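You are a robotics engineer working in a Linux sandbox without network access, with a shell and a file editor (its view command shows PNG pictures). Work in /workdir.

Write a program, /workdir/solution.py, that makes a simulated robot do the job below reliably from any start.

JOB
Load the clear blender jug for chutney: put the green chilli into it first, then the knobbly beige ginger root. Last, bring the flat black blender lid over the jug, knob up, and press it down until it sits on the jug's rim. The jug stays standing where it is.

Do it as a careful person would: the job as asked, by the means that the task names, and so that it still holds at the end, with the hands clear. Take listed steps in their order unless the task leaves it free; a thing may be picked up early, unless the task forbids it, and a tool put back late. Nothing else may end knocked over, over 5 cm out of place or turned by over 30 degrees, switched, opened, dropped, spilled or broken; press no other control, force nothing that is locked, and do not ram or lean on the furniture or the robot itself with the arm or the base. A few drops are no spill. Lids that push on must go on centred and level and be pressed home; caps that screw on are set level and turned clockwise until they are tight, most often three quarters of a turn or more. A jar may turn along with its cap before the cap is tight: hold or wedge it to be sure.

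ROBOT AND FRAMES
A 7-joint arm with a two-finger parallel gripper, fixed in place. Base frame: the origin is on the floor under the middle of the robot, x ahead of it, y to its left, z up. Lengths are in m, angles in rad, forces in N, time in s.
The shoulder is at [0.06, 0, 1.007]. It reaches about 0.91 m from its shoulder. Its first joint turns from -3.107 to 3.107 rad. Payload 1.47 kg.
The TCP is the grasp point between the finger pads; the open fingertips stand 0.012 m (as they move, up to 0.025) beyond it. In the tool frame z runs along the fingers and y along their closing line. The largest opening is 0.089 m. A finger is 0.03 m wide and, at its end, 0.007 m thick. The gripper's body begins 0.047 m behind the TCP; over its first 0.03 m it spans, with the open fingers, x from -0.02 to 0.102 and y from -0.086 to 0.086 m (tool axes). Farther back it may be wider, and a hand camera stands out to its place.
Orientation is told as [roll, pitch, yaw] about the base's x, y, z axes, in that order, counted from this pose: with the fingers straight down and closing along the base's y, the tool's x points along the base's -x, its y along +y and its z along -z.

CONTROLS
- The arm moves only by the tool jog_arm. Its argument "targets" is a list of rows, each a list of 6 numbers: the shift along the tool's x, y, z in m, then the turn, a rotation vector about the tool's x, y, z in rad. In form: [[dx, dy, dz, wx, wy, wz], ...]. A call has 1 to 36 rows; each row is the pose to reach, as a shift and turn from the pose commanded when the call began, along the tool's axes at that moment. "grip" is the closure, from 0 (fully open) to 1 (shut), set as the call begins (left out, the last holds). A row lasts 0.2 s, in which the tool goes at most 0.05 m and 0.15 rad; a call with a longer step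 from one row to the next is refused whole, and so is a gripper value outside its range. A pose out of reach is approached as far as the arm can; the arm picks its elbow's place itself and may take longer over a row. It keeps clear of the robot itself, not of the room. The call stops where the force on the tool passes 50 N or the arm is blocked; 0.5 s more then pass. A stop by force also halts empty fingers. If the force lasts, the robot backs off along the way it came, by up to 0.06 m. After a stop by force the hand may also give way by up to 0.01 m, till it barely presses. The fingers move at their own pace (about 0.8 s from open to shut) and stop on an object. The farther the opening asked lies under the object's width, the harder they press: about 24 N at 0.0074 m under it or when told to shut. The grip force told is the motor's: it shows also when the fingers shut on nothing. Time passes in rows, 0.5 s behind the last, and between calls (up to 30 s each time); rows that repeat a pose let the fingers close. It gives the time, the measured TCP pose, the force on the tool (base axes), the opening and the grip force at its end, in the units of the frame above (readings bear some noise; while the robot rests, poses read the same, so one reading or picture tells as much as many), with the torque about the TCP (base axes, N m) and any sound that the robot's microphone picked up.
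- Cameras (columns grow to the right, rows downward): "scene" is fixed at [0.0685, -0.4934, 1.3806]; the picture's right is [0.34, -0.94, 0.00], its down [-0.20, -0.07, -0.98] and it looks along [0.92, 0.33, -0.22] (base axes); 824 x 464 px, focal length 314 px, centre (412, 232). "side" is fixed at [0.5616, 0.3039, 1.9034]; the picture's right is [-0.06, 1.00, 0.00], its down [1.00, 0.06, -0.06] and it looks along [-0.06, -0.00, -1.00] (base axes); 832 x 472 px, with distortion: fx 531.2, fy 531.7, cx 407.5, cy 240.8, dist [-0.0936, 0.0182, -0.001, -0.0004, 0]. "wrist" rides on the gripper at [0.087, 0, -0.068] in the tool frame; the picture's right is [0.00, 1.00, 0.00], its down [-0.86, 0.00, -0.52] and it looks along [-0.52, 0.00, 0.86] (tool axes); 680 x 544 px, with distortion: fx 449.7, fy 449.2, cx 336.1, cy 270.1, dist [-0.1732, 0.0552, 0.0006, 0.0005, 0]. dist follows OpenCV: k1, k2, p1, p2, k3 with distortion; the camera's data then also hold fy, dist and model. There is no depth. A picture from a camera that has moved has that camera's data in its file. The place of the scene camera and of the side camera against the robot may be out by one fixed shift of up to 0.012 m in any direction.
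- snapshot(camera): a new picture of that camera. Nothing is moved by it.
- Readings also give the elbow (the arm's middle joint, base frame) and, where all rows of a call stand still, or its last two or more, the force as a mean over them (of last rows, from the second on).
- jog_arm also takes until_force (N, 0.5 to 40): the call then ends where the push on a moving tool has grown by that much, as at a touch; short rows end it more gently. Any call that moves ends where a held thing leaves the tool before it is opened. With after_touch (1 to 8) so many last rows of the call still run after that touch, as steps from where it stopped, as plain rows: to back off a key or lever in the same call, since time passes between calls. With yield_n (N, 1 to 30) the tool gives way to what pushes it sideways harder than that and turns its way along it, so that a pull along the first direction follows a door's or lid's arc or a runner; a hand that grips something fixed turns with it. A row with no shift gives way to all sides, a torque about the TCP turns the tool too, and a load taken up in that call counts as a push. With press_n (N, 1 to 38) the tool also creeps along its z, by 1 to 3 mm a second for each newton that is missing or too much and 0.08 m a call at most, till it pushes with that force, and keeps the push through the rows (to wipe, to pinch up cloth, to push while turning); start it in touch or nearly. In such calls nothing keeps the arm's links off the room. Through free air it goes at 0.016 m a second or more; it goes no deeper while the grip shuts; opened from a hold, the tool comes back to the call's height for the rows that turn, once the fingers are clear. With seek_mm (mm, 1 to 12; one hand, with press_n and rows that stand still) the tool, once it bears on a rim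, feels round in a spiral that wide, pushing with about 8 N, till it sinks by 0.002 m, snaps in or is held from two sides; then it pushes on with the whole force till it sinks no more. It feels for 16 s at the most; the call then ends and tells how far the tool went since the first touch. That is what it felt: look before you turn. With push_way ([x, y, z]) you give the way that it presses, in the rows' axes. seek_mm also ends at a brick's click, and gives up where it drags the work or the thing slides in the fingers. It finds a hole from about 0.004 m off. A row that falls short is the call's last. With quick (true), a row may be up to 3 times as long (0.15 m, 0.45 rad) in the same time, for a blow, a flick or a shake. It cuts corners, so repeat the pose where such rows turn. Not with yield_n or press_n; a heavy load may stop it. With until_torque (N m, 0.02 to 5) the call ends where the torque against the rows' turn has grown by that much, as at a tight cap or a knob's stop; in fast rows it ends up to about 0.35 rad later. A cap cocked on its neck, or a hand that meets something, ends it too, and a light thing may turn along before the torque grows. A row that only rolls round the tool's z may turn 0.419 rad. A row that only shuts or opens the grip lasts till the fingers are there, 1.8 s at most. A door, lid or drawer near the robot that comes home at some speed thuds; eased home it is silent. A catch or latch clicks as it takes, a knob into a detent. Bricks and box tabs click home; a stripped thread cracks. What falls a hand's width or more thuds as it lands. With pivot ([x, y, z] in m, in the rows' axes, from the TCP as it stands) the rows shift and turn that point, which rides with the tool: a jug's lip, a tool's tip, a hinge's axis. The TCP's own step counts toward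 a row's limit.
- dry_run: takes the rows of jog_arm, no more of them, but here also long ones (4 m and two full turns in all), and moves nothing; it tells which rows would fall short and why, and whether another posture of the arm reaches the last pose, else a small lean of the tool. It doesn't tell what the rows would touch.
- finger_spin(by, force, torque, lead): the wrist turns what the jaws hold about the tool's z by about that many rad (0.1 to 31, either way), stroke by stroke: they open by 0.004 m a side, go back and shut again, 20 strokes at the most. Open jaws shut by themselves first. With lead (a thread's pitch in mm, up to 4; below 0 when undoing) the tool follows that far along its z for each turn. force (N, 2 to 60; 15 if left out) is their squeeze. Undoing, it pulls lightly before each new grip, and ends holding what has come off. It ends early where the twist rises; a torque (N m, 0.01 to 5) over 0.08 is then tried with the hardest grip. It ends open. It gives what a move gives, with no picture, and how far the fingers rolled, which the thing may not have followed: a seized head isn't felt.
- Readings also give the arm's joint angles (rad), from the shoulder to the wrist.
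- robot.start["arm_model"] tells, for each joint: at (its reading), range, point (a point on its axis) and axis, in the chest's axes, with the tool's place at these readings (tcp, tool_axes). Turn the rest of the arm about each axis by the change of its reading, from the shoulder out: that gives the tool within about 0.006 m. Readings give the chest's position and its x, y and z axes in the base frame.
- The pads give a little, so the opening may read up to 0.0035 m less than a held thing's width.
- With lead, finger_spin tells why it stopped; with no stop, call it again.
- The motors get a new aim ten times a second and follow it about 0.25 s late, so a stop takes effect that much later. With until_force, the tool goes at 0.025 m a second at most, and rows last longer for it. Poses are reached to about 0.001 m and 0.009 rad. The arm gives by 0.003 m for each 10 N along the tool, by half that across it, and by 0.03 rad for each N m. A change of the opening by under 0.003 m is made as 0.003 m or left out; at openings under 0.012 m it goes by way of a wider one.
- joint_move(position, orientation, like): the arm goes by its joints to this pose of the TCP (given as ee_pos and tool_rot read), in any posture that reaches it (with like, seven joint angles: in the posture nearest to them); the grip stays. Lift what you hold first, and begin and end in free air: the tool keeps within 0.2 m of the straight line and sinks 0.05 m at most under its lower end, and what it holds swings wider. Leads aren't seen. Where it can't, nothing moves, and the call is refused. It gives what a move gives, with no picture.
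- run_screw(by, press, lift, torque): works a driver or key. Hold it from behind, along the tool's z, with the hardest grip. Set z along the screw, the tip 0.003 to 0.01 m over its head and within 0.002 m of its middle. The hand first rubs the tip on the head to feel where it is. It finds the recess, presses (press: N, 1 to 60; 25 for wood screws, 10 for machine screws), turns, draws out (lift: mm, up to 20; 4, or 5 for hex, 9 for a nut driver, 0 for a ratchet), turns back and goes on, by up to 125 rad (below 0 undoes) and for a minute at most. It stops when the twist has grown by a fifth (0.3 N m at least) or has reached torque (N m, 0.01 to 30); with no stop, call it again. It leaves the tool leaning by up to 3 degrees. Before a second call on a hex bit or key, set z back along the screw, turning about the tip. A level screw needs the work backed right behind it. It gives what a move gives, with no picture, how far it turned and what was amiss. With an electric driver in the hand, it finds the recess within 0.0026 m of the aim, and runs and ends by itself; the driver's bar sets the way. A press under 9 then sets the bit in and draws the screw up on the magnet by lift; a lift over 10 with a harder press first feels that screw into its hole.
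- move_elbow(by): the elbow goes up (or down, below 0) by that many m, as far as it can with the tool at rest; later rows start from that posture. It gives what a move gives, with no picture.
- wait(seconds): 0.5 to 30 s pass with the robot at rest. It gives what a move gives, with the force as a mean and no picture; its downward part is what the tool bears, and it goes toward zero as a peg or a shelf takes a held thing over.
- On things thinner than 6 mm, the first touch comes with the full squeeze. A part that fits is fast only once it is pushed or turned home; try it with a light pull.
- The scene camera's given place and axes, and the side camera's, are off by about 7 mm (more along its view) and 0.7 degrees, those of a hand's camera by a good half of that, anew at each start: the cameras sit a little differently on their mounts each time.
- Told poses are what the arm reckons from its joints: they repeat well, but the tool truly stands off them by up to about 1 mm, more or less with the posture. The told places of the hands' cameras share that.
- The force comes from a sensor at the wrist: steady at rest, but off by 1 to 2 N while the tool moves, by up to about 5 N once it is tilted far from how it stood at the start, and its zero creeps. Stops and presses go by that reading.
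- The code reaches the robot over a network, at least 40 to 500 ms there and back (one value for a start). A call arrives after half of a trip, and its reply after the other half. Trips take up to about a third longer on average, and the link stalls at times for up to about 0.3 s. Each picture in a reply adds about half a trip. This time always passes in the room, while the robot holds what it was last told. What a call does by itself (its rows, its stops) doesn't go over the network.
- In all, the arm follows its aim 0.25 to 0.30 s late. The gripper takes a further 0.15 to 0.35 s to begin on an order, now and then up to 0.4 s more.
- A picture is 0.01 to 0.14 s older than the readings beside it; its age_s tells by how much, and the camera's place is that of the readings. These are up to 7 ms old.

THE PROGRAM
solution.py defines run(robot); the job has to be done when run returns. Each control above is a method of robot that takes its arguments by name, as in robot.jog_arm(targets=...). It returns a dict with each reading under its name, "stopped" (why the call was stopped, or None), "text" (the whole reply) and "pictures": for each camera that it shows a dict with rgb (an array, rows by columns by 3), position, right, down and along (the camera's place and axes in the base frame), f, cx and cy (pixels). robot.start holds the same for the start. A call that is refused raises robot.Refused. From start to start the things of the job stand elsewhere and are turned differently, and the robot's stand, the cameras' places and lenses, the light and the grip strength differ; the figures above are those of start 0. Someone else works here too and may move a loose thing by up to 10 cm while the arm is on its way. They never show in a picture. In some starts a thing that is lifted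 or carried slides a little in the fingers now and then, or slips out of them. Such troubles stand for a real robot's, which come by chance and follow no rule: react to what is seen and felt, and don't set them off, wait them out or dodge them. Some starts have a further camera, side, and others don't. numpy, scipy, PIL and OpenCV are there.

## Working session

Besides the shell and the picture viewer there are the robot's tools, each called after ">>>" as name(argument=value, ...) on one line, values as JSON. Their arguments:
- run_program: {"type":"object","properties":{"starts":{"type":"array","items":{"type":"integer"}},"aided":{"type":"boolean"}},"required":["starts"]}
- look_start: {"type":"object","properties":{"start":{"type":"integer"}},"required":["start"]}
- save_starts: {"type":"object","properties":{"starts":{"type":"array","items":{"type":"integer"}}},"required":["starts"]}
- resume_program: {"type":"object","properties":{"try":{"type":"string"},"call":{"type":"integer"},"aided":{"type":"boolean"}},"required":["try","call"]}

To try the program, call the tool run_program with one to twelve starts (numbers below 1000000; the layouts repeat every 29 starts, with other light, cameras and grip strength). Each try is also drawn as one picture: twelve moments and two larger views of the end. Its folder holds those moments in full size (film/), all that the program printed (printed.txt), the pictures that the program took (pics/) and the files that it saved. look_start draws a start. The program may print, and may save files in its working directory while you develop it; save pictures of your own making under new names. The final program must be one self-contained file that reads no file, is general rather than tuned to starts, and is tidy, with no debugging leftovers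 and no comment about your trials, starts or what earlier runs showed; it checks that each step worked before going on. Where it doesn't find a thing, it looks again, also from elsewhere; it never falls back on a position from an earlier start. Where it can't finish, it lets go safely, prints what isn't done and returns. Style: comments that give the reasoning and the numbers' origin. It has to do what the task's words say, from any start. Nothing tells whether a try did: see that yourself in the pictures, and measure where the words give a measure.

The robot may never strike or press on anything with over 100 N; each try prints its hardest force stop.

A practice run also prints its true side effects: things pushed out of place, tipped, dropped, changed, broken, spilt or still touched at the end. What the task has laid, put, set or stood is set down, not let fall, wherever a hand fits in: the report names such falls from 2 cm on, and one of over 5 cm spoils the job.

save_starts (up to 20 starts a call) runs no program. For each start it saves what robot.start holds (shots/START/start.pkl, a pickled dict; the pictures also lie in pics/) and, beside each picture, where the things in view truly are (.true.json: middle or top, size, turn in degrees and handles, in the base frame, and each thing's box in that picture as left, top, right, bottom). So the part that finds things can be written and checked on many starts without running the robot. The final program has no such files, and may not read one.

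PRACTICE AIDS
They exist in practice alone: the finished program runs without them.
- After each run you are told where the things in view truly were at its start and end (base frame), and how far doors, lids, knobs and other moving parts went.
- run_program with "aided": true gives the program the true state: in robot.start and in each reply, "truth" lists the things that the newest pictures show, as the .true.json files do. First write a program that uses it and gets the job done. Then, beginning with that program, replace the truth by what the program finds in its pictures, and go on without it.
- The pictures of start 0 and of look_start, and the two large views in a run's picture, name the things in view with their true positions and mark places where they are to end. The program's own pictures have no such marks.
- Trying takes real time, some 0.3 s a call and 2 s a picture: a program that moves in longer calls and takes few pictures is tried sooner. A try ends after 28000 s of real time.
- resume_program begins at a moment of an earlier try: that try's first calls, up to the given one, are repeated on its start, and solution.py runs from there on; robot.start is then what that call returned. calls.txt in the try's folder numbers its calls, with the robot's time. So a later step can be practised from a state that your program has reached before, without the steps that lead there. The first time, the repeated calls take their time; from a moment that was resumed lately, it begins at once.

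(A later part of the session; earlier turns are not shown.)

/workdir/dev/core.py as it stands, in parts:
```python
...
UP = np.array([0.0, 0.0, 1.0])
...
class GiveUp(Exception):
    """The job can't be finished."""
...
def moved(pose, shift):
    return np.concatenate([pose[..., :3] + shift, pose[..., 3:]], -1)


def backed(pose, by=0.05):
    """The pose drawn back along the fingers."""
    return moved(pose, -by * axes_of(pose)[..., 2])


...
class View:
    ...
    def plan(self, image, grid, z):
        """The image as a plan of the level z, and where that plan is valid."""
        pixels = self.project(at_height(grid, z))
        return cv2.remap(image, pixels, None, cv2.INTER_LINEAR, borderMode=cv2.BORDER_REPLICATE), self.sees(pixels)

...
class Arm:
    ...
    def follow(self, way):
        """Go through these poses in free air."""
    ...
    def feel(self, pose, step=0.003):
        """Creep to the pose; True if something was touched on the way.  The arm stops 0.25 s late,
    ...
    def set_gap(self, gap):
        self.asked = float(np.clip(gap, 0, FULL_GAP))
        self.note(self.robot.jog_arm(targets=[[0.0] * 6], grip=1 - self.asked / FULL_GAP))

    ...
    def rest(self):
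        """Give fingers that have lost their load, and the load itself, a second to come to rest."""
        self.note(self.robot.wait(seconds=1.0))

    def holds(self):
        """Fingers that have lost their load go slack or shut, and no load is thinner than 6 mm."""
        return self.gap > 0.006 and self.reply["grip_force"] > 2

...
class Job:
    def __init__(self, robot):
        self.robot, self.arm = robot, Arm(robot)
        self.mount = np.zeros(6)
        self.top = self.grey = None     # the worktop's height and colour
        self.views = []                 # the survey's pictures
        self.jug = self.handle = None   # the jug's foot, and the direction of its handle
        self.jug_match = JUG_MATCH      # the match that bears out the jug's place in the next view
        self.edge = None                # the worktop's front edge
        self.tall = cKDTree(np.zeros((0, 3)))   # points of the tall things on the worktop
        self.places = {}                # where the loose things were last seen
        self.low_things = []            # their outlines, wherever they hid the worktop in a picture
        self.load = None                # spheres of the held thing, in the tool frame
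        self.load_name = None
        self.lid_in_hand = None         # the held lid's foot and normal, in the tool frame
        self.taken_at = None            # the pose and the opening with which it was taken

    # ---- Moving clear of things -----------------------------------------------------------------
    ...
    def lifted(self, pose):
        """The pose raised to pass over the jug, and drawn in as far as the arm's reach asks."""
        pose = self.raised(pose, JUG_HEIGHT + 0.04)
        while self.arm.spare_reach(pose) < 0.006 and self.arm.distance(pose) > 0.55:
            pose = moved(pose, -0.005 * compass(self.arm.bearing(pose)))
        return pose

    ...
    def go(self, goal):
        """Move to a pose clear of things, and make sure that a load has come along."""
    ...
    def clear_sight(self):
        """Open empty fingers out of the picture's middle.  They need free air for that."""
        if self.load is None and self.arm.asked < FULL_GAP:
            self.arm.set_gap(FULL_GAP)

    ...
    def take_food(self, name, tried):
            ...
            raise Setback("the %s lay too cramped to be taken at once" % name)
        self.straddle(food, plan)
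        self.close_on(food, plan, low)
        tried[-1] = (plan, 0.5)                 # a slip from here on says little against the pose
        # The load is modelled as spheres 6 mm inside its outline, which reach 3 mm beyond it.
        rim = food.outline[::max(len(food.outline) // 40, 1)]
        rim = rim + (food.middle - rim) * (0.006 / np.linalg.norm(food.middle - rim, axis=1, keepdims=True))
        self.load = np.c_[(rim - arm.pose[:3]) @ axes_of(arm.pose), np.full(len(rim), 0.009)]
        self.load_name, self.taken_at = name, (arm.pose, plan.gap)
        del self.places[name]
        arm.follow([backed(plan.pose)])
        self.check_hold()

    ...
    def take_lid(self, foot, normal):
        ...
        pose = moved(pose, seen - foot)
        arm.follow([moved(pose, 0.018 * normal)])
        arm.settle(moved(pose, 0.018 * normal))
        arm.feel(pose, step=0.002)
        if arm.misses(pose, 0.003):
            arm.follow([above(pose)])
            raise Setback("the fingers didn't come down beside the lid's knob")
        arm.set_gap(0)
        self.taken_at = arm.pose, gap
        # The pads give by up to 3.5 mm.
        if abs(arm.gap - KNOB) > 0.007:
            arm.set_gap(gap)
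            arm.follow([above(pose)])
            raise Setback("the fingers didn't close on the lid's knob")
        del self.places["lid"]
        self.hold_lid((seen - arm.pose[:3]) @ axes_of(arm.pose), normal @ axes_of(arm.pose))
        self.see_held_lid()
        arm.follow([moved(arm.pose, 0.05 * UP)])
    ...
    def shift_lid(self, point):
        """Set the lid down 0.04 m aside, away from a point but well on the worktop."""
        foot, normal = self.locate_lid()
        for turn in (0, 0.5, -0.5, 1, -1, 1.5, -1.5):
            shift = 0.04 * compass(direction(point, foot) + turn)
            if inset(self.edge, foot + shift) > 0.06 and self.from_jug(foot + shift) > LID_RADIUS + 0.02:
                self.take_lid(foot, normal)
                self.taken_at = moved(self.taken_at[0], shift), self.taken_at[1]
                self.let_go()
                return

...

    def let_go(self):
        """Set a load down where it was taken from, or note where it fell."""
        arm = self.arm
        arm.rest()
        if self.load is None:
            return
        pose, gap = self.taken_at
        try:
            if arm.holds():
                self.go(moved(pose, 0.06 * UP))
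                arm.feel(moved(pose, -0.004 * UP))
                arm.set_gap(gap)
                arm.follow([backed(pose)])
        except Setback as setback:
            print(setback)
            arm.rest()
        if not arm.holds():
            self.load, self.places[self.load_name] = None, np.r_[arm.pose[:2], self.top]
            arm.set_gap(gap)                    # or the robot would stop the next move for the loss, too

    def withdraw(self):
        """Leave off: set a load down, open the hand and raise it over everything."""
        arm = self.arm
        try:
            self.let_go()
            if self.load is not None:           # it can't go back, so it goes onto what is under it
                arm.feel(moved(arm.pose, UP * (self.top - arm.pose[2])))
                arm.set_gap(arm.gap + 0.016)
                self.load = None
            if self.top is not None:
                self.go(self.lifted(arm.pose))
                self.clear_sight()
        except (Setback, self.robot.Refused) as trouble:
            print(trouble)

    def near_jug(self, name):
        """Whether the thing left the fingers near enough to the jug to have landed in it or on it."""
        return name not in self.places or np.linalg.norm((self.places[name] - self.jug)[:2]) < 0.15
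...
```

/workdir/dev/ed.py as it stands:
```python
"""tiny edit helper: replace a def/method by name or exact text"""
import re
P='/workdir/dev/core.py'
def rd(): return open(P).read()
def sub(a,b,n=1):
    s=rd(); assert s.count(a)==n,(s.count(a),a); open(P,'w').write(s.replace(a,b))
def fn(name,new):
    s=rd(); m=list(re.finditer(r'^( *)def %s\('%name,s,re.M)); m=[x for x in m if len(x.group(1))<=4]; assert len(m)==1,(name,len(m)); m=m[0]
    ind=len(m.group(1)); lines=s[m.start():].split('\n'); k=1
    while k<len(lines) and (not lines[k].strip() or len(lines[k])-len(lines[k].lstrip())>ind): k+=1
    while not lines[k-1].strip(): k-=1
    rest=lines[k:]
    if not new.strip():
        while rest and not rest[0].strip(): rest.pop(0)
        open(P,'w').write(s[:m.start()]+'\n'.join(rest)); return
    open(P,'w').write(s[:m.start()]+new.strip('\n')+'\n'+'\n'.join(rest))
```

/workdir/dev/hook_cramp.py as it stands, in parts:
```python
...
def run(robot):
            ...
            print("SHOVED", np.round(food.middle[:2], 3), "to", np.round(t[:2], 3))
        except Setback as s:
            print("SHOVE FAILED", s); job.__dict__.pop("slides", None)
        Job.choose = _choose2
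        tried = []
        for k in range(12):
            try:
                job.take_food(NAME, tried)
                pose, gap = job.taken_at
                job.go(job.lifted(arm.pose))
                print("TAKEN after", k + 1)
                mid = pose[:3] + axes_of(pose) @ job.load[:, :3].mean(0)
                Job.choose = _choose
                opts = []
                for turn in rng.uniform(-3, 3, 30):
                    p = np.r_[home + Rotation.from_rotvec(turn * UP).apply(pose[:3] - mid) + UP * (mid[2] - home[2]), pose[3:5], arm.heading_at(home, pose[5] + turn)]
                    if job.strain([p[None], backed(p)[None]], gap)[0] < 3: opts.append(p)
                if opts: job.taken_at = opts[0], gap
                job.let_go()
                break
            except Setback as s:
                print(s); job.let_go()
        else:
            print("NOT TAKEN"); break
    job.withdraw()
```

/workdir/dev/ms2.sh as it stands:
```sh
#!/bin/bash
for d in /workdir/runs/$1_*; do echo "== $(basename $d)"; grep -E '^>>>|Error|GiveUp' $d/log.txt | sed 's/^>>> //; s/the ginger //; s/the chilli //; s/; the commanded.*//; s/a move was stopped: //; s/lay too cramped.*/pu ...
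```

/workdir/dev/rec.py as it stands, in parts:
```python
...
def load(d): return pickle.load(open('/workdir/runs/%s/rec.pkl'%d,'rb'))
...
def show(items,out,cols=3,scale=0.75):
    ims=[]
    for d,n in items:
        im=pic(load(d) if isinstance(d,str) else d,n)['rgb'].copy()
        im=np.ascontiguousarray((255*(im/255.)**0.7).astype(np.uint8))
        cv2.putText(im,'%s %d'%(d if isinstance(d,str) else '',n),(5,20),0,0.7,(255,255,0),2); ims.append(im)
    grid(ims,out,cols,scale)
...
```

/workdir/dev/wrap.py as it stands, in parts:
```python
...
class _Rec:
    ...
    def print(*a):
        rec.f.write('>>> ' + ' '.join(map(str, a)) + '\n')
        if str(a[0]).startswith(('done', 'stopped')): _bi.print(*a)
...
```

>>> run_program(starts=[61,65,82], aided=true)

```text
start 61: the program ran to its end; ended at 474 s after 221 calls; force stops 0; side effects: none; picture: runs/047_start61/film.png
truly, at the start (base frame, m): chilli middle [0.619, 0.282, 0.81], turned 143.0 degrees; blender jug middle [0.447, 0.398, 0.903], turned 133.0 degrees; ginger root middle [0.314, 0.58, 0.814], turned 141.0 degrees; blender lid middle [0.633, 0.117, 0.819], turned -48.0 degrees
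truly, at the end (base frame, m): chilli middle [0.619, 0.282, 0.81], turned 143.0 degrees; blender jug middle [0.447, 0.398, 0.903], turned 133.0 degrees; ginger root middle [0.313, 0.58, 0.814], turned 112.0 degrees; blender lid middle [0.633, 0.117, 0.819], turned -48.0 degrees; middle burner knob middle [0.411, 0.704, 0.881], turned to 0.0 degrees (shut 0.0, open 170.0); dinner plate middle [0.475, 0.727, 0.922], turned -45.0 degrees; right burner knob middle [0.574, 0.54, 0.881], turned to 0.0 degrees (shut 0.0, open 170.0); left burner knob middle [0.251, 0.864, 0.881], turned to 0.0 degrees (shut 0.0, open 170.0); iron dosa pan middle [0.713, 0.672, 0.954], turned -56.0 degrees; ragi dosa middle [0.712, 0.677, 0.946], its own corners [[0.626, 0.72, 0.946], [0.652, 0.6, 0.946], [0.787, 0.618, 0.946], [0.778, 0.746, 0.946]], 100% lying open; low pan support middle [0.708, 0.676, 0.925], turned 0.0 degrees; square trivet middle [0.587, 0.885, 0.945], turned -48.0 degrees; drip tray middle [0.708, 0.676, 0.905], turned -25.0 degrees
truly, parts that move: right burner knob turns from 0 (shut) to 170 (open) degrees: 0 at the start, 0 to 0 on the way, 0 at the end; middle burner knob turns from 0 (shut) to 170 (open) degrees: 0 at the start, 0 to 0 on the way, 0 at the end; left burner knob turns from 0 (shut) to 170 (open) degrees: 0 at the start, 0 to 0 on the way, 0 at the end; left pot cupboard door turns from 0 (shut) to 108 (open) degrees: 0 at the start, 0 to 0 on the way, 0 at the end

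start 65: the program ran to its end; ended at 515 s after 200 calls; force stops 0; side effects: none; picture: runs/047_start65/film.png
truly, at the start (base frame, m): chilli middle [0.462, 0.26, 0.81], turned 139.0 degrees; blender jug middle [0.59, 0.343, 0.903], turned -45.0 degrees; ginger root middle [0.35, 0.649, 0.814], turned -160.0 degrees; blender lid middle [0.667, 0.083, 0.819], turned 165.0 degrees
truly, at the end (base frame, m): chilli middle [0.462, 0.26, 0.81], turned 139.0 degrees; blender jug middle [0.59, 0.343, 0.903], turned -45.0 degrees; ginger root middle [0.351, 0.653, 0.814], turned -127.0 degrees; blender lid middle [0.667, 0.083, 0.819], turned 165.0 degrees; middle burner knob middle [0.446, 0.739, 0.881], turned to 0.0 degrees (shut 0.0, open 170.0); dinner plate middle [0.51, 0.762, 0.922], turned -45.0 degrees; left burner knob middle [0.286, 0.899, 0.881], turned to 0.0 degrees (shut 0.0, open 170.0); right burner knob middle [0.61, 0.575, 0.881], turned to 0.0 degrees (shut 0.0, open 170.0); square trivet middle [0.622, 0.921, 0.945], turned -48.0 degrees; low pan support middle [0.417, 1.037, 0.925], turned 2.0 degrees; burner head middle [0.417, 1.037, 0.913], turned -45.0 degrees; drip tray middle [0.417, 1.037, 0.905], turned -25.0 degrees
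truly, parts that move: right burner knob turns from 0 (shut) to 170 (open) degrees: 0 at the start, 0 to 0 on the way, 0 at the end; middle burner knob turns from 0 (shut) to 170 (open) degrees: 0 at the start, 0 to 0 on the way, 0 at the end; left burner knob turns from 0 (shut) to 170 (open) degrees: 0 at the start, 0 to 0 on the way, 0 at the end

start 82: the program crashed; ended at 263 s after 115 calls; force stops 0; side effects: ginger is still touched; picture: runs/047_start82/film.png
truly, at the start (base frame, m): chilli middle [0.31, 0.376, 0.809], turned 92.0 degrees; blender jug middle [0.516, 0.322, 0.903], turned -5.0 degrees; ginger root middle [0.371, 0.609, 0.814], turned 68.0 degrees; blender lid middle [0.65, 0.131, 0.819], turned -139.0 degrees
truly, at the end (base frame, m): chilli middle [0.31, 0.376, 0.809], turned 92.0 degrees; blender jug middle [0.516, 0.322, 0.903], turned -5.0 degrees; ginger root middle [0.762, 0.432, 1.081], turned -168.0 degrees; blender lid middle [0.65, 0.131, 0.819], turned -139.0 degrees; paprika jar middle [0.944, 0.385, 1.045], turned -135.0 degrees; lid middle [0.873, 0.501, 0.94], turned -27.0 degrees; wooden spatula middle [0.8, 0.525, 0.869], turned -133.0 degrees; black pepper jar middle [1.008, 0.449, 1.045], turned -135.0 degrees; cinnamon jar middle [0.94, 0.382, 0.923], turned -135.0 degrees; oil jar middle [0.873, 0.501, 0.874], turned -27.0 degrees; iron turner middle [0.754, 0.67, 0.968], turned -100.0 degrees; lid middle [0.954, 0.512, 0.913], turned -45.0 degrees; tongs middle [0.735, 0.346, 0.815], turned -42.0 degrees; oil spoon middle [0.718, 0.435, 0.807], turned 127.0 degrees; steel oil bowl middle [0.781, 0.546, 0.831], turned -45.0 degrees; spice rack middle [1.005, 0.45, 0.951],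 turned -45.0 degrees
truly, parts that move: right burner knob turns from 0 (shut) to 170 (open) degrees: 0 at the start, 0 to 0 on the way, 0 at the end; middle burner knob turns from 0 (shut) to 170 (open) degrees: 0 at the start, 0 to 0 on the way, 0 at the end; left burner knob turns from 0 (shut) to 170 (open) degrees: 0 at the start, 0 to 0 on the way, 0 at the end; left pot cupboard door turns from 0 (shut) to 108 (open) degrees: 0 at the start, 0 to 0 on the way, 0 at the end
Traceback (most recent call last):
  File "solution.py", line 1823, in run
    try: _run(rec)
         ~~~~^^^^^
  File "solution.py", line 1750, in run
    food = job.locate_food(NAME)
  File "solution.py", line 1192, in locate_food
    raise GiveUp("the %s doesn't show whole from above" % name)
<run_path>.GiveUp: the ginger doesn't show whole from above
```

```bash
cd /workdir && dev/ms2.sh 047; tail -45 runs/047_start82/log.txt | cut -c1-230
```

```text
== 047_start61

SHOVED [0.31  0.582] to [0.413 0.61 ]
PLAN [0.398 0.584] dj 0.215 dt 0.034 cr 3.8 Grasp 4.9/10.7 [ 0.   -0.45  3.23] [0.074, 0.066, 0.001, 0.0] | TAKEN after 1
SHOVED [0.312 0.579] to [0.333 0.662]
PLAN [0.313 0.584] dj 0.253 dt 0.080 cr 1.5 Grasp 0.2/99.0 [0.   0.15 1.71] [0.088, 0.068, 0.0, 0.0] | TAKEN after 1
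SHOVED [0.311 0.581] to [0.334 0.671]
PLAN [0.34 0.65] dj 0.297 dt 0.031 cr 4.0 Grasp 3.1/8.1 [ 0.   -0.3   3.73] [0.089, 0.069, 0.0, 0.0] | TAKEN after 1
SHOVED [0.311 0.582] to [0.408 0.605]
PLAN [0.362 0.614] dj 0.256 dt 0.031 cr 4.0 Grasp 3.7/8.7 [0.   0.75 0.8 ] [0.088, 0.068, 0.0, 0.0] | TAKEN after 1
SHOVED [0.311 0.581] to [0.368 0.623]
PLAN [0.362 0.597] dj 0.240 dt 0.044 cr 3.3 Grasp 1.1/99.0 [ 0.  -0.3  3.4] [0.086, 0.066, 0.0, 0.0] | TAKEN after 1

== 047_start65

SHOVED [0.346 0.647] to [0.444 0.622]
PLAN [0.429 0.616] dj 0.294 dt 0.044 cr 3.3 Grasp 1.9/99.0 [ 0.   -0.45  3.45] [0.086, 0.066, 0.0, 0.0] | TAKEN after 1
SHOVED [0.347 0.649] to [0.422 0.651]
PLAN [0.405 0.635] dj 0.322 dt 0.040 cr 3.5 Grasp 1.7/99.0 [ 0.   -0.3   3.33] [0.089, 0.069, 0.0, 0.0] | TAKEN after 1
SHOVED [0.349 0.65 ] to [0.401 0.654]
PLAN [0.394 0.656] dj 0.346 dt 0.033 cr 3.9 Grasp 2.7/99.0 [ 0.   -0.3   3.61] [0.089, 0.069, 0.0, 0.0] | TAKEN after 1
SHOVED [0.347 0.647] to [0.4   0.651]
PLAN [0.405 0.65 ] dj 0.335 dt 0.030 cr 4.0 Grasp 3.1/8.4 [ 0.   -0.45 -1.29] [0.071, 0.063, 0.0, 0.0] | TAKEN after 1
SHOVED [0.346 0.649] to [0.408 0.657]
PLAN [0.407 0.643] dj 0.328 dt 0.034 cr 3.8 Grasp 2.6/99.0 [ 0.   -0.3   3.53] [0.089, 0.069, 0.0, 0.0] | TAKEN after 1

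== 047_start82

SHOVED [0.373 0.613] to [0.39  0.672]
PLAN [0.39  0.665] dj 0.354 dt 0.036 cr 3.8 Grasp 2.9/99.0 [ 0.   -0.45 -1.24] [0.077, 0.057, 0.0, 0.0] | stopped in row 3: the held thing left the tool
PLAN [0.388 0.666] dj 0.356 dt 0.037 cr 3.8 Grasp 3.5/8.3 [ 0.   -0.45 -1.53] [0.088, 0.068, 0.0, 0.0] | TAKEN after 2 | there is no clear way for the hand | looking for the ginger | looking

82 join  200.5 [-0.0486,0.4669,1.2266] [0.0,0.62,-1.342] F[0.1,-0.3,-1.0] gap 0.0659 q[1.7,-0.4,0.0,1.9,0.0,1.0,-0.0]   
83 snap   chi[0.31,0.376,0.809]/92.0/1 jug[0.516,0.322,0.903]/-5.0/0 gin[-0.049,0.473,1.215]/-93.0/61 lid[0.65,0.131,0.819]/-139.0/0
84 jog_ {'targets': 22} 207.8 [0.7545,0.4284,1.0919] [-0.002,0.738,-2.587] F[-0.1,-0.1,-2.0] gap 0.0659 q[0.8,0.9,-0.6,0.8,0.6,0.8,-0.2]   
85 snap   chi[0.31,0.376,0.809]/92.0/1 jug[0.516,0.322,0.903]/-5.0/0 gin[0.762,0.431,1.08]/-169.0/68 lid[0.65,0.131,0.819]/-139.0/0
>>> looking for the ginger
86 jog_ {'targets': 2} 210.3 [0.7549,0.4286,1.106] [-0.002,0.738,-2.587] F[-0.1,0.0,-2.0] gap 0.0659 q[0.8,0.9,-0.6,0.8,0.6,0.9,-0.2]   
87 join  213.7 [0.5308,-0.0947,1.2279] [-0.004,0.616,2.943] F[0.5,-0.1,-1.4] gap 0.0659 q[-0.2,-0.4,-0.0,1.9,0.0,1.0,-0.0]   
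88 snap   chi[0.31,0.376,0.809]/92.0/1 jug[0.516,0.322,0.903]/-5.0/0 gin[0.537,-0.097,1.215]/152.0/61 lid[0.65,0.131,0.819]/-139.0/0
89 join  216.0 [0.531,0.096,1.227] [0.0,0.623,-2.941] F[0.3,0.2,-1.4] gap 0.0659 q[0.2,-0.4,0.0,1.9,0.0,1.0,0.0]   
90 snap   chi[0.31,0.376,0.809]/92.0/1 jug[0.516,0.322,0.903]/-5.0/0 gin[0.537,0.096,1.215]/175.0/61 lid[0.65,0.131,0.819]/-139.0/0
91 join  219.2 [0.4571,0.2706,1.227] [-0.002,0.621,-2.543] F[0.0,0.1,-1.8] gap 0.0659 q[0.6,-0.4,-0.0,1.9,-0.0,1.0,0.0]   
92 snap   chi[0.31,0.376,0.809]/92.0/1 jug[0.516,0.322,0.903]/-5.0/0 gin[0.463,0.273,1.215]/-162.0/61 lid[0.65,0.131,0.819]/-139.0/0
93 join  221.6 [0.3188,0.4037,1.227] [0.0,0.618,-2.143] F[-0.3,-0.1,-1.7] gap 0.0659 q[1.0,-0.4,0.0,1.9,0.0,1.0,-0.0]   
94 snap   chi[0.31,0.376,0.809]/92.0/1 jug[0.516,0.322,0.903]/-5.0/0 gin[0.324,0.407,1.215]/-139.0/61 lid[0.65,0.131,0.819]/-139.0/0
95 join  224.8 [0.1424,0.4725,1.227] [0.0,0.616,-1.742] F[-0.2,-0.1,-1.6] gap 0.0659 q[1.3,-0.4,0.0,1.9,0.0,1.0,-0.0]   
96 snap   chi[0.31,0.376,0.809]/92.0/1 jug[0.516,0.322,0.903]/-5.0/0 gin[0.145,0.478,1.215]/-116.0/61 lid[0.65,0.131,0.819]/-139.0/0
97 join  227.2 [-0.0489,0.4674,1.2268] [-0.002,0.623,-1.34] F[-0.3,-0.6,-1.4] gap 0.0659 q[1.7,-0.4,0.0,1.9,0.0,1.0,-0.0]   
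98 snap   chi[0.31,0.376,0.809]/92.0/1 jug[0.516,0.322,0.903]/-5.0/0 gin[-0.048,0.473,1.215]/-93.0/61 lid[0.65,0.131,0.819]/-139.0/0
99 jog_ {'targets': 22} 234.5 [0.7562,0.4251,1.0926] [0.007,0.738,-2.588] F[0.0,-0.1,-1.9] gap 0.0659 q[0.8,0.9,-0.6,0.8,0.6,0.8,-0.2]   
100 snap   chi[0.31,0.376,0.809]/92.0/1 jug[0.516,0.322,0.903]/-5.0/0 gin[0.764,0.427,1.081]/-168.0/68 lid[0.65,0.131,0.819]/-139.0/0
>>> looking for the ginger
101 jog_ {'targets': 2} 237.7 [0.7561,0.4241,1.1066] [0.007,0.738,-2.588] F[-0.1,-0.1,-2.0] gap 0.0659 q[0.8,0.9,-0.6,0.8,0.6,0.9,-0.2]   
102 join  240.3 [0.5297,-0.0952,1.2271] [0.002,0.618,2.941] F[0.4,-0.3,-1.3] gap 0.0659 q[-0.2,-0.4,-0.0,1.9,-0.0,1.0,0.0]   
103 snap   chi[0.31,0.376,0.809]/92.0/1 jug[0.516,0.322,0.903]/-5.0/0 gin[0.536,-0.098,1.215]/152.0/61 lid[0.65,0.131,0.819]/-139.0/0
104 join  243.6 [0.5302,0.0946,1.2268] [-0.003,0.617,-2.944] F[0.0,-0.1,-1.7] gap 0.0659 q[0.2,-0.4,0.0,1.9,0.0,1.0,-0.0]   
105 snap   chi[0.31,0.376,0.809]/92.0/1 jug[0.516,0.322,0.903]/-5.0/0 gin[0.536,0.094,1.214]/175.0/61 lid[0.65,0.131,0.819]/-139.0/0
106 join  246.7 [0.457,0.2706,1.2267] [0.004,0.618,-2.539] F[-0.1,-0.2,-1.7] gap 0.0659 q[0.6,-0.4,-0.0,1.9,-0.0,1.0,0.0]   
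107 snap   chi[0.31,0.376,0.809]/92.0/1 jug[0.516,0.322,0.903]/-5.0/0 gin[0.463,0.273,1.214]/-162.0/61 lid[0.65,0.131,0.819]/-139.0/0
108 join  249.2 [0.3199,0.4037,1.2271] [-0.005,0.621,-2.143] F[-0.2,-0.2,-1.8] gap 0.0659 q[1.0,-0.4,0.0,1.9,0.0,1.0,-0.0]   
109 snap   chi[0.31,0.376,0.809]/92.0/1 jug[0.516,0.322,0.903]/-5.0/0 gin[0.324,0.408,1.214]/-139.0/61 lid[0.65,0.131,0.819]/-139.0/0
110 join  252.6 [0.1426,0.4733,1.2277] [0.0,0.618,-1.743] F[-0.1,-0.3,-1.2] gap 0.0659 q[1.4,-0.4,0.0,1.9,0.0,1.0,-0.0]   
111 snap   chi[0.31,0.376,0.809]/92.0/1 jug[0.516,0.322,0.903]/-5.0/0 gin[0.145,0.479,1.215]/-116.0/61 lid[0.65,0.131,0.819]/-139.0/0
112 join  254.9 [-0.0483,0.4673,1.2275] [-0.003,0.619,-1.346] F[-0.3,-0.9,-1.2] gap 0.0659 q[1.7,-0.4,0.0,1.9,0.0,1.0,-0.0]   
113 snap   chi[0.31,0.376,0.809]/92.0/1 jug[0.516,0.322,0.903]/-5.0/0 gin[-0.048,0.474,1.215]/-94.0/61 lid[0.65,0.131,0.819]/-139.0/0
114 jog_ {'targets': 22} 262.2 [0.7543,0.43,1.0932] [0.004,0.74,-2.583] F[0.0,-0.1,-2.0] gap 0.0659 q[0.8,0.9,-0.6,0.8,0.6,0.8,-0.2]   
115 snap   chi[0.31,0.376,0.809]/92.0/1 jug[0.516,0.322,0.903]/-5.0/0 gin[0.762,0.432,1.081]/-168.0/68 lid[0.65,0.131,0.819]/-139.0/0
Traceback (most recent call last):
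  File "solution.py", line 1823, in run
    try: _run(rec)
         ~~~~^^^^^
  File "solution.py", line 1750, in run
    food = job.locate_food(NAME)
  File "solution.py", line 1192, in locate_food
    raise GiveUp("the %s doesn't show whole from above" % name)
<run_path>.GiveUp: the ginger doesn't show whole from above
```

View /workdir/runs/047_start82/film.png

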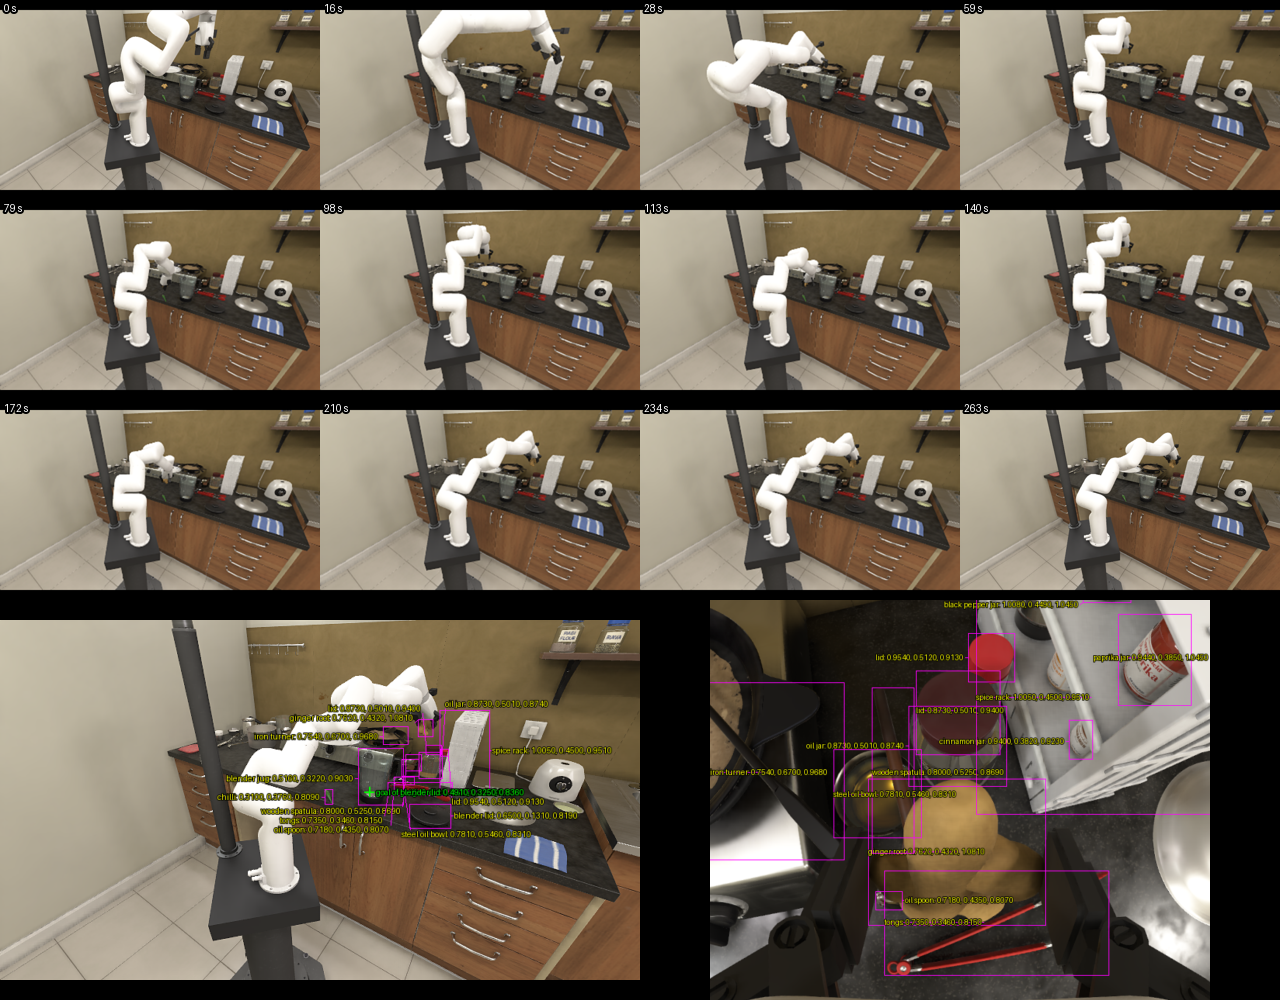

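```bash
cd /workdir/dev && cat > e7.py <<'E'
from ed import *
sub("        self.taken_at = None            # the pose and the opening with which it was taken\n",
    "        self.taken_at = None            # the pose in which it was taken, the one before, the opening\n")
sub("self.load_name, self.taken_at = name, (arm.pose, plan.gap)","self.load_name, self.taken_at = name, (arm.pose, backed(plan.pose), plan.gap)")
sub("        self.taken_at = arm.pose, gap\n","        self.taken_at = arm.pose, above(pose), gap\n")
sub('''                self.taken_at = moved(self.taken_at[0], shift), self.taken_at[1]
''','''                pose, above, gap = self.taken_at
                self.taken_at = moved(pose, shift), moved(above, shift), gap
''')
fn('let_go','''
    def let_go(self):
        """Set a load down where it was taken from, or note where it fell."""
        arm = self.arm
        arm.rest()
        if self.load is None:
            return
        pose, above, gap = self.taken_at
        try:
            if arm.holds():
                self.go(above)
                arm.feel(moved(pose, -0.004 * UP))
                arm.set_gap(gap)
                arm.follow([above])
        except Setback as setback:
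            print(setback)
            arm.rest()
        if arm.holds():
            raise GiveUp("the %s can't be put back" % self.load_name)
        self.load, self.places[self.load_name] = None, np.r_[arm.pose[:2], self.top]
        arm.set_gap(gap)                        # or the robot would stop the next move for the loss, too
''')
fn('withdraw','''
    def withdraw(self):
        """Leave off: set a load down, open the hand and raise it over everything."""
        arm = self.arm
        try:
            try:
                self.let_go()
            except GiveUp:                      # it can't go back, so it goes onto what is under it
                arm.feel(moved(arm.pose, UP * (self.top - arm.pose[2])))
                arm.set_gap(arm.gap + 0.016)
                self.load = None
            if self.top is not None:
                self.go(self.lifted(arm.pose))
                self.clear_sight()
        except (Setback, self.robot.Refused) as trouble:
            print(trouble)
''')
E
python e7.py && sed -i 's/pose, gap = job.taken_at/pose, _, gap = job.taken_at/; s/job.taken_at = opts\[0\], gap/job.taken_at = opts[0], backed(opts[0]), gap/; s/^NAME, TRIALS, SPREAD = .*/NAME, TRIALS, SPREAD = "chilli", 5, 0.11/' hook_cramp.py && cd .. && cat dev/core.py dev/hook_cramp.py dev/wrap.py > solution.py
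```

```text
(no output)
```

>>> run_program(starts=[73,86,71], aided=true)

```text
start 73: the program ran to its end; ended at 556 s after 279 calls; force stops 0; side effects: none; picture: runs/048_start73/film.png
truly, at the start (base frame, m): chilli middle [0.558, 0.237, 0.81], turned 141.0 degrees; blender jug middle [0.626, 0.308, 0.903], turned -45.0 degrees; ginger root middle [0.377, 0.503, 0.814], turned -86.0 degrees; blender lid middle [0.725, 0.07, 0.819], turned -9.0 degrees
truly, at the end (base frame, m): chilli middle [0.575, 0.182, 0.807], turned -163.0 degrees; blender jug middle [0.626, 0.308, 0.903], turned -45.0 degrees; ginger root middle [0.377, 0.503, 0.814], turned -86.0 degrees; blender lid middle [0.725, 0.07, 0.819], turned -9.0 degrees; tongs middle [0.806, 0.276, 0.815], turned -42.0 degrees; oil spoon middle [0.788, 0.364, 0.807], turned 127.0 degrees; right burner knob middle [0.645, 0.54, 0.881], turned to 0.0 degrees (shut 0.0, open 170.0)
truly, parts that move: right burner knob turns from 0 (shut) to 170 (open) degrees: 0 at the start, 0 to 0 on the way, 0 at the end; middle burner knob turns from 0 (shut) to 170 (open) degrees: 0 at the start, 0 to 0 on the way, 0 at the end; right pot cupboard door turns from 0 (shut) to 108 (open) degrees: 0 at the start, 0 to 0 on the way, 0 at the end; left pot cupboard door turns from 0 (shut) to 108 (open) degrees: 0 at the start, 0 to 0 on the way, 0 at the end

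start 86: the program ran to its end; ended at 491 s after 275 calls; force stops 0; side effects: none; picture: runs/048_start86/film.png
truly, at the start (base frame, m): chilli middle [0.762, 0.163, 0.81], turned 145.0 degrees; blender jug middle [0.59, 0.272, 0.903], turned -45.0 degrees; ginger root middle [0.368, 0.464, 0.814], turned 115.0 degrees; blender lid middle [0.735, -0.033, 0.819], turned 5.0 degrees
truly, at the end (base frame, m): chilli middle [0.761, 0.161, 0.813], turned 88.0 degrees; blender jug middle [0.59, 0.272, 0.903], turned -45.0 degrees; ginger root middle [0.368, 0.464, 0.814], turned 115.0 degrees; blender lid middle [0.735, -0.033, 0.819], turned 5.0 degrees; tongs middle [0.776, 0.245, 0.815], turned -40.0 degrees; oil spoon middle [0.753, 0.329, 0.807], turned 127.0 degrees; lid middle [0.908, 0.395, 0.94], turned -27.0 degrees; wooden spatula middle [0.835, 0.419, 0.869], turned -133.0 degrees; oil jar middle [0.908, 0.395, 0.874], turned -27.0 degrees; steel oil bowl middle [0.816, 0.44, 0.831], turned -45.0 degrees; right burner knob middle [0.61, 0.505, 0.881], turned to 0.0 degrees (shut 0.0, open 170.0); spice rack middle [1.04, 0.344, 0.951], turned -45.0 degrees; steel pan lid middle [1.011, 0.022, 0.832], turned -45.0 degrees
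truly, parts that move: right burner knob turns from 0 (shut) to 170 (open) degrees: 0 at the start, 0 to 0 on the way, 0 at the end; middle burner knob turns from 0 (shut) to 170 (open) degrees: 0 at the start, 0 to 0 on the way, 0 at the end; top right drawers drawer slides from 0 (shut) to 475 (open) mm: 0 at the start, 0 to 0 on the way, 0 at the end; spice rack drawer slides from 0 (shut) to 70 (open) mm: 0 at the start, 0 to 0 on the way, 0 at the end; right pot cupboard door turns from 0 (shut) to 108 (open) degrees: 0 at the start, 0 to 0 on the way, 0 at the end; second right drawers drawer slides from 0 (shut) to 475 (open) mm: 0 at the start, 0 to 0 on the way, 0 at the end

start 71: the program crashed; ended at 130 s after 59 calls; force stops 0; side effects: tongs tipped; tongs was pushed out of place; tongs is still touched; tongs/arm is still touched; chilli is still touched; picture: runs/048_start71/film.png
truly, at the start (base frame, m): chilli middle [0.711, 0.275, 0.81], turned -33.0 degrees; blender jug middle [0.555, 0.379, 0.903], turned -45.0 degrees; ginger root middle [0.224, 0.663, 0.814], turned 170.0 degrees; blender lid middle [0.68, 0.089, 0.819], turned 68.0 degrees
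truly, at the end (base frame, m): chilli middle [0.706, 0.277, 0.871], turned -5.0 degrees; blender jug middle [0.556, 0.374, 0.903], turned -41.0 degrees; ginger root middle [0.224, 0.663, 0.814], turned 170.0 degrees; blender lid middle [0.68, 0.089, 0.819], turned 68.0 degrees; tongs middle [0.729, 0.319, 0.906], turned -5.0 degrees; oil spoon middle [0.718, 0.435, 0.807], turned 127.0 degrees; wooden spatula middle [0.799, 0.525, 0.869], turned -133.0 degrees; oil jar middle [0.873, 0.501, 0.874], turned -27.0 degrees; lid middle [0.873, 0.501, 0.94], turned -27.0 degrees; steel oil bowl middle [0.78, 0.546, 0.831], turned -45.0 degrees; steel pan lid middle [0.976, 0.128, 0.832], turned -45.0 degrees; salt jar middle [0.954, 0.512, 0.86], turned -45.0 degrees; spice rack drawer middle [0.994, 0.46, 0.824], slid to 0.0 (shut 0.0, open 0.07); spice rack middle [1.005, 0.45, 0.951], turned -45.0 degrees; right burner knob middle [0.574, 0.611, 0.881], turned to 0.0 degrees (shut 0.0, open 170.0); top right drawers drawer middle [0.948, 0.029, 0.688], slid to 0.0 (shut 0.0, open 0.475)
truly, parts that move: right burner knob turns from 0 (shut) to 170 (open) degrees: 0 at the start, 0 to 0 on the way, 0 at the end; top right drawers drawer slides from 0 (shut) to 475 (open) mm: 0 at the start, 0 to 0 on the way, 0 at the end; spice rack drawer slides from 0 (shut) to 70 (open) mm: 0 at the start, 0 to 0 on the way, 0 at the end
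Traceback (most recent call last):
  File "solution.py", line 1826, in run
    try: _run(rec)
         ~~~~^^^^^
  File "solution.py", line 1786, in run
    job.let_go()
    ~~~~~~~~~~^^
  File "solution.py", line 1696, in let_go
    raise GiveUp("the %s can't be put back" % self.load_name)
<run_path>.GiveUp: the chilli can't be put back
```

```bash
cd /workdir && dev/ms2.sh 048
```

```text
== 048_start71

SHOVED [0.71  0.276] to [0.637 0.333]
PLAN [0.693 0.31 ] dj 0.180 dt 0.145 cr 0.0 Grasp 4.2/99.0 [ 0.    0.15 -0.84] [0.041, 0.021, 0.0, 0.0] | TAKEN after 1 | the arm fell short of a pose |     raise GiveUp("the %s can't be put

== 048_start73

SHOVED [0.558 0.238] to [0.66  0.241]
PLAN [0.565 0.25 ] dj 0.088 dt 0.141 cr 4.1 Grasp 5.8/8.4 [ 0.   -0.45  2.95] [0.037, 0.017, 0.0, 1.0] | ANEW
PLAN [0.555 0.209] dj 0.129 dt 0.161 cr 2.1 Grasp 3.2/5.3 [ 0.    0.15 -0.17] [0.037, 0.017, 0.0, 0.0] | TAKEN after 2
SHOVED [0.561 0.232] to [0.552 0.294]
PLAN [0.565 0.241] dj 0.095 dt 0.141 cr 3.7 Grasp 2.3/99.0 [ 0.   -0.6  -1.09] [0.036, 0.016, 0.0, 0.0] | TAKEN after 1
SHOVED [0.56  0.232] to [0.549 0.322]
PLAN [0.564 0.235] dj 0.101 dt 0.144 cr 3.4 Grasp 1.2/99.0 [ 0.   -0.45 -1.39] [0.037, 0.017, 0.0, 0.0] | TAKEN after 1
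SHOVED [0.561 0.233] to [0.548 0.303]
PLAN [0.562 0.244] dj 0.094 dt 0.143 cr 3.8 Grasp 2.0/99.0 [ 0.   -0.45 -1.18] [0.037, 0.017, 0.0, 0.0] | TAKEN after 1
SHOVED [0.552 0.237] to [0.627 0.259]
PLAN [0.572 0.233] dj 0.100 dt 0.139 cr 3.5 Grasp 3.6/6.0 [-0.2   0.6   0.27] [0.037, 0.017, 0.0, 1.0] | ANEW
PLAN [0.572 0.184] dj 0.147 dt 0.160 cr 1.2 Grasp 1.1/99.0 [0.   0.15 0.33] [0.037, 0.017, 0.0, 0.0] | TAKEN after 2

== 048_start86

SHOVED [0.761 0.163] to [0.675 0.212]
PLAN [0.761 0.163] dj 0.227 dt 0.148 cr 0.0 Grasp 3.7/99.0 [-0.2   0.   -0.62] [0.028, 0.02, 0.0, 0.0] | the fingers didn't come down on both sides of the chilli
PLAN [0.761 0.164] dj 0.227 dt 0.149 cr 0.0 Grasp 6.7/99.0 [-0.2   0.   -0.62] [0.028, 0.02, 0.0, 0.0] | the fingers didn't come down on both sides of the chilli
PLAN [0.761 0.163] dj 0.227 dt 0.148 cr 0.0 Grasp 8.6/99.0 [-0.1   0.3  -0.62] [0.026, 0.018, 0.006, 0.0] | the fingers didn't come down on both sides of the chilli
PLAN [0.761 0.163] dj 0.227 dt 0.151 cr 0.0 Grasp 10.0/99.0 [-0.2  -0.3  -0.62] [0.028, 0.02, 0.0, 0.0] | TAKEN after 4
SHOVED [0.757 0.165] to [0.669 0.21 ]
PLAN [0.724 0.177] dj 0.189 dt 0.118 cr 0.0 Grasp 0.3/99.0 [0.   0.15 1.34] [0.04, 0.02, 0.0, 0.0] | TAKEN after 1
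SHOVED [0.765 0.164] to [0.67  0.214]
PLAN [0.773 0.151] dj 0.243 dt 0.096 cr 0.7 Grasp 2.6/99.0 [ 0.    0.15 -0.48] [0.024, 0.016, 0.001, 0.0] | TAKEN after 1
SHOVED [0.757 0.157] to [0.674 0.224]
PLAN [0.697 0.179] dj 0.166 dt 0.066 cr 2.4 Grasp 1.0/99.0 [0.   0.45 1.43] [0.036, 0.016, 0.0, 0.0] | TAKEN after 1
SHOVED [0.758 0.148] to [0.66  0.205]
PLAN [0.752 0.152] dj 0.226 dt 0.119 cr 0.0 Grasp 0.3/99.0 [0.   0.15 0.88] [0.041, 0.021, 0.0, 0.0] | TAKEN after 1
```

```bash
cd /workdir && sed -n '/^18 /,$p' runs/048_start71/log.txt | cut -c1-200 | head -60; cd dev; python - <<'E'
from rec import *
r=load('048_start71'); k=[i+1 for i,l in enumerate(r['log']) if l[0]=='snapshot' and i>17]; print(k)
show([(r,n) for n in k[-9:]],'m.png',3,0.8)
E
```

```text
18 jog_ {'targets': 21} 44.5 [0.6688,0.2605,1.0989] [-0.005,0.484,-2.74] F[0.1,0.4,-0.1] gap 0.0889 q[1.2,0.4,-1.0,1.5,0.5,1.0,-0.3]   
19 join  46.6 [0.6687,0.2599,1.0999] [0.0,0.485,-2.735] F[0.3,0.1,-0.2] gap 0.0889 q[0.4,0.3,0.0,1.5,0.0,0.9,-0.0]   
20 snap   chi[0.711,0.275,0.81]/-33.0/0 jug[0.555,0.379,0.903]/-45.0/0 gin[0.224,0.663,0.814]/170.0/0 lid[0.68,0.089,0.819]/68.0/0
21 jog_ {'targets': 3} 49.6 [0.6683,0.2586,1.1588] [-0.002,0.485,-2.744] F[0.0,0.2,0.5] gap 0.0889 q[0.4,0.3,0.0,1.3,-0.0,1.1,0.0]   
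22 snap   chi[0.711,0.275,0.81]/-33.0/0 jug[0.555,0.379,0.903]/-45.0/0 gin[0.224,0.663,0.814]/170.0/0 lid[0.68,0.089,0.819]/68.0/0
23 jog_ {'targets': 4} 51.7 [0.5722,0.3255,1.1527] [0.007,0.656,-2.735] F[0.3,0.1,-0.3] gap 0.0889 q[0.5,-0.0,0.1,1.8,-0.2,0.7,0.3]   
24 snap   chi[0.711,0.275,0.81]/-33.0/0 jug[0.555,0.379,0.903]/-45.0/0 gin[0.224,0.663,0.814]/170.0/0 lid[0.68,0.089,0.819]/68.0/0
25 jog_ {'targets': 6} 54.0 [0.6504,0.1415,1.1534] [-0.005,0.659,-2.743] F[0.0,0.1,0.1] gap 0.0889 q[0.3,-0.0,-0.1,1.8,0.2,0.7,-0.3]   
26 snap   chi[0.711,0.275,0.81]/-33.0/0 jug[0.555,0.379,0.903]/-45.0/0 gin[0.224,0.663,0.814]/170.0/0 lid[0.68,0.089,0.819]/68.0/0
27 dry_ {'targets': 11} every row is in reach 
28 jog_ {'targets': 1,'grip': 1.0} 58.1 [0.6502,0.1419,1.1534] [-0.005,0.659,-2.743] F[-0.1,0.0,-0.1] gap 0.0 q[0.3,-0.0,-0.1,1.8,0.2,0.7,-0.3]   
29 jog_ {'targets': 23} 63.5 [0.762,0.2059,0.8766] [-0.197,-0.253,1.941] F[0.2,-0.4,0.3] gap 0.0 q[0.3,0.9,-0.1,1.0,0.4,1.1,1.3]   
30 jog_ {'targets': 2} 64.6 [0.7613,0.2066,0.8778] [-0.201,-0.244,1.942] F[0.4,-0.2,0.3] gap 0.0 q[0.3,0.9,-0.1,1.0,0.4,1.1,1.3]   
31 jog_ {'targets': 17,'until_force': 3.5} 68.9 [0.7651,0.2221,0.8293] [-0.199,-0.253,1.943] F[0.2,-0.2,0.4] gap 0.0 q[0.3,1.0,-0.1,0.9,0.4,1.0,1.3]   
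32 jog_ {'targets': 26,'until_force': 3.5} 74.9 [0.6848,0.2841,0.8291] [-0.199,-0.253,1.941] F[0.3,0.0,0.0] gap 0.0 q[0.4,0.8,-0.1,1.4,0.4,0.8,1.3]   
33 jog_ {'targets': 2} 76.2 [0.7097,0.2653,0.8326] [-0.199,-0.253,1.941] F[0.1,0.0,0.5] gap 0.0 q[0.4,0.8,-0.1,1.3,0.4,0.9,1.3]   
34 jog_ {'targets': 3} 77.5 [0.7049,0.2502,0.88] [-0.208,-0.248,1.944] F[0.2,0.0,0.2] gap 0.0 q[0.4,0.7,-0.1,1.3,0.4,0.9,1.3]   
>>> SHOVED [0.71  0.276] to [0.637 0.333]
35 jog_ {'targets': 22} 82.9 [0.6294,0.278,1.1011] [-0.005,0.455,-2.637] F[0.2,-0.3,0.2] gap 0.0 q[0.4,0.2,0.0,1.6,0.0,0.9,-0.1]   
36 jog_ {'targets': 1,'grip': 0.0} 84.8 [0.6294,0.2781,1.1011] [-0.007,0.456,-2.639] F[0.2,0.0,0.0] gap 0.0889 q[0.4,0.2,0.0,1.6,0.0,0.9,-0.1]   
37 snap   chi[0.693,0.309,0.809]/-30.0/136 jug[0.555,0.379,0.903]/-45.0/0 gin[0.224,0.663,0.814]/170.0/0 lid[0.68,0.089,0.819]/68.0/0
38 jog_ {'targets': 2} 86.5 [0.6529,0.2906,1.0991] [0.0,0.48,-2.688] F[-0.1,0.0,0.4] gap 0.0889 q[0.4,0.3,0.0,1.5,-0.0,0.9,0.0]   
39 snap   chi[0.693,0.309,0.809]/-30.0/136 jug[0.555,0.379,0.903]/-45.0/0 gin[0.224,0.663,0.814]/170.0/0 lid[0.68,0.089,0.819]/68.0/0
40 jog_ {'targets': 3} 90.2 [0.6523,0.2894,1.1594] [0.007,0.488,-2.684] F[0.4,-0.3,0.0] gap 0.0889 q[0.4,0.3,0.0,1.3,-0.0,1.1,0.0]   
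41 snap   chi[0.693,0.309,0.809]/-30.0/136 jug[0.555,0.379,0.903]/-45.0/0 gin[0.224,0.663,0.814]/170.0/0 lid[0.68,0.089,0.819]/68.0/0
42 jog_ {'targets': 4} 92.1 [0.5528,0.3531,1.1539] [0.0,0.658,-2.684] F[0.2,0.1,-0.1] gap 0.0889 q[0.6,-0.0,0.1,1.8,-0.2,0.7,0.3]   
43 snap   chi[0.693,0.309,0.809]/-30.0/136 jug[0.555,0.379,0.903]/-45.0/0 gin[0.224,0.663,0.814]/170.0/0 lid[0.68,0.089,0.819]/68.0/0
44 jog_ {'targets': 7} 94.7 [0.642,0.1724,1.1524] [-0.002,0.658,-2.684] F[0.6,0.0,-0.1] gap 0.0889 q[0.4,-0.0,-0.1,1.8,0.2,0.7,-0.3]   
45 snap   chi[0.693,0.309,0.809]/-30.0/136 jug[0.555,0.379,0.903]/-45.0/0 gin[0.224,0.663,0.814]/170.0/0 lid[0.68,0.089,0.819]/68.0/0
46 dry_ {'targets': 10} every row is in reach 
>>> PLAN [0.693 0.31 ] dj 0.180 dt 0.145 cr 0.0 Grasp 4.2/99.0 [ 0.    0.15 -0.84] [0.041, 0.021, 0.0, 0.0]
47 jog_ {'targets': 1,'grip': 0.5426849928663924} 99.0 [0.6419,0.1726,1.1526] [0.0,0.66,-2.686] F[0.3,-0.4,0.1] gap 0.0409 q[0.4,-0.0,-0.1,1.8,0.2,0.7,-0.3]   
48 jog_ {'targets': 22} 104.3 [0.7057,0.3043,0.8781] [0.0,0.149,2.297] F[-0.2,-0.4,0.4] gap 0.0409 q[0.6,1.0,-0.2,0.8,-0.0,1.3,1.3]   
49 snap   chi[0.693,0.309,0.809]/-30.0/136 jug[0.555,0.379,0.903]/-45.0/0 gin[0.224,0.663,0.814]/170.0/0 lid[0.68,0.089,0.819]/68.0/0
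50 jog_ {'targets': 17,'until_force': 3.5} 108.8 [0.7117,0.2987,0.8279] [0.0,0.149,2.297] F[-0.3,0.0,0.2] gap 0.0409 q[0.5,1.1,-0.2,0.8,-0.0,1.2,1.3]   
51 snap   chi[0.693,0.309,0.809]/-30.0/136 jug[0.555,0.379,0.903]/-45.0/0 gin[0.224,0.663,0.814]/170.0/0 lid[0.68,0.089,0.819]/68.0/0
52 jog_ {'targets': 1,'grip': 0.8011119591585272} 110.7 [0.7123,0.2994,0.8292] [-0.002,0.149,2.298] F[0.9,0.8,1.7] gap 0.0199 q[0.5,1.1,-0.2,0.8,-0.0,1.2,1.3]   
53 jog_ {'targets': 1,'grip': 0.8359434198326845} 115.8 [0.7114,0.2985,0.8285] [-0.003,0.15,2.299] F[-0.1,-0.3,0.3] gap 0.0192 q[0.5,1.1,-0.2,0.8,-0.0,1.2,1.3]   
54 jog_ {'targets': 3} 117.2 [0.7068,0.3043,0.8783] [0.003,0.148,2.301] F[-0.3,0.0,-0.9] gap 0.0192 q[0.5,1.0,-0.2,0.7,-0.0,1.3,1.3]   
55 jog_ {'targets': 18} 122.0 [0.6431,0.2744,1.0737] [0.007,0.152,2.298] F[-0.3,0.1,-1.0] gap 0.0189 q[0.6,0.7,-0.2,0.7,-0.0,1.7,1.3]   
>>> TAKEN after 1
56 wait {'seconds': 1.0} 123.8 [0.6432,0.2744,1.0738] [0.007,0.154,2.298] F[-0.2,-0.1,-1.0] gap 0.0189 q[0.6,0.7,-0.2,0.7,-0.0,1.7,1.3]   
57 jog_ {'targets': 12} 127.0 [0.7276,0.278,0.8909] [-0.03,0.138,2.897] F[1.9,-3.1,13.6] gap 0.0168 q[0.5,0.9,-0.1,0.9,0.0,1.2,0.6]   
58 jog_ {'targets': 2} 128.2 [0.7276,0.2782,0.8886] [-0.021,0.14,2.903] F[2.8,-3.9,25.0] gap 0.0164 q[0.5,0.9,-0.1,0.9,-0.0,1.2,0.6]   
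>>> the arm fell short of a pose
59 wait {'seconds': 1.0} 129.9 [0.7277,0.2783,0.8884] [-0.019,0.14,2.901] F[2.9,-4.0,24.9] gap 0.0164 q[0.5,0.9,-0.1,0.9,-0.0,1.2,0.7]   
Traceback (most recent call last):
  File "solution.py", line 1826, in run
    try: _run(rec)
         ~~~~^^^^^
  File "solution.py", line 1786, in run
    job.let_go()
    ~~~~~~~~~~^^
  File "solution.py", line 1696, in let_go
    raise GiveUp("the %s can't be put back" % self.load_name)
<run_path>.GiveUp: the chilli can't be put back
[20, 22, 24, 26, 37, 39, 41, 43, 45, 49, 51]
```

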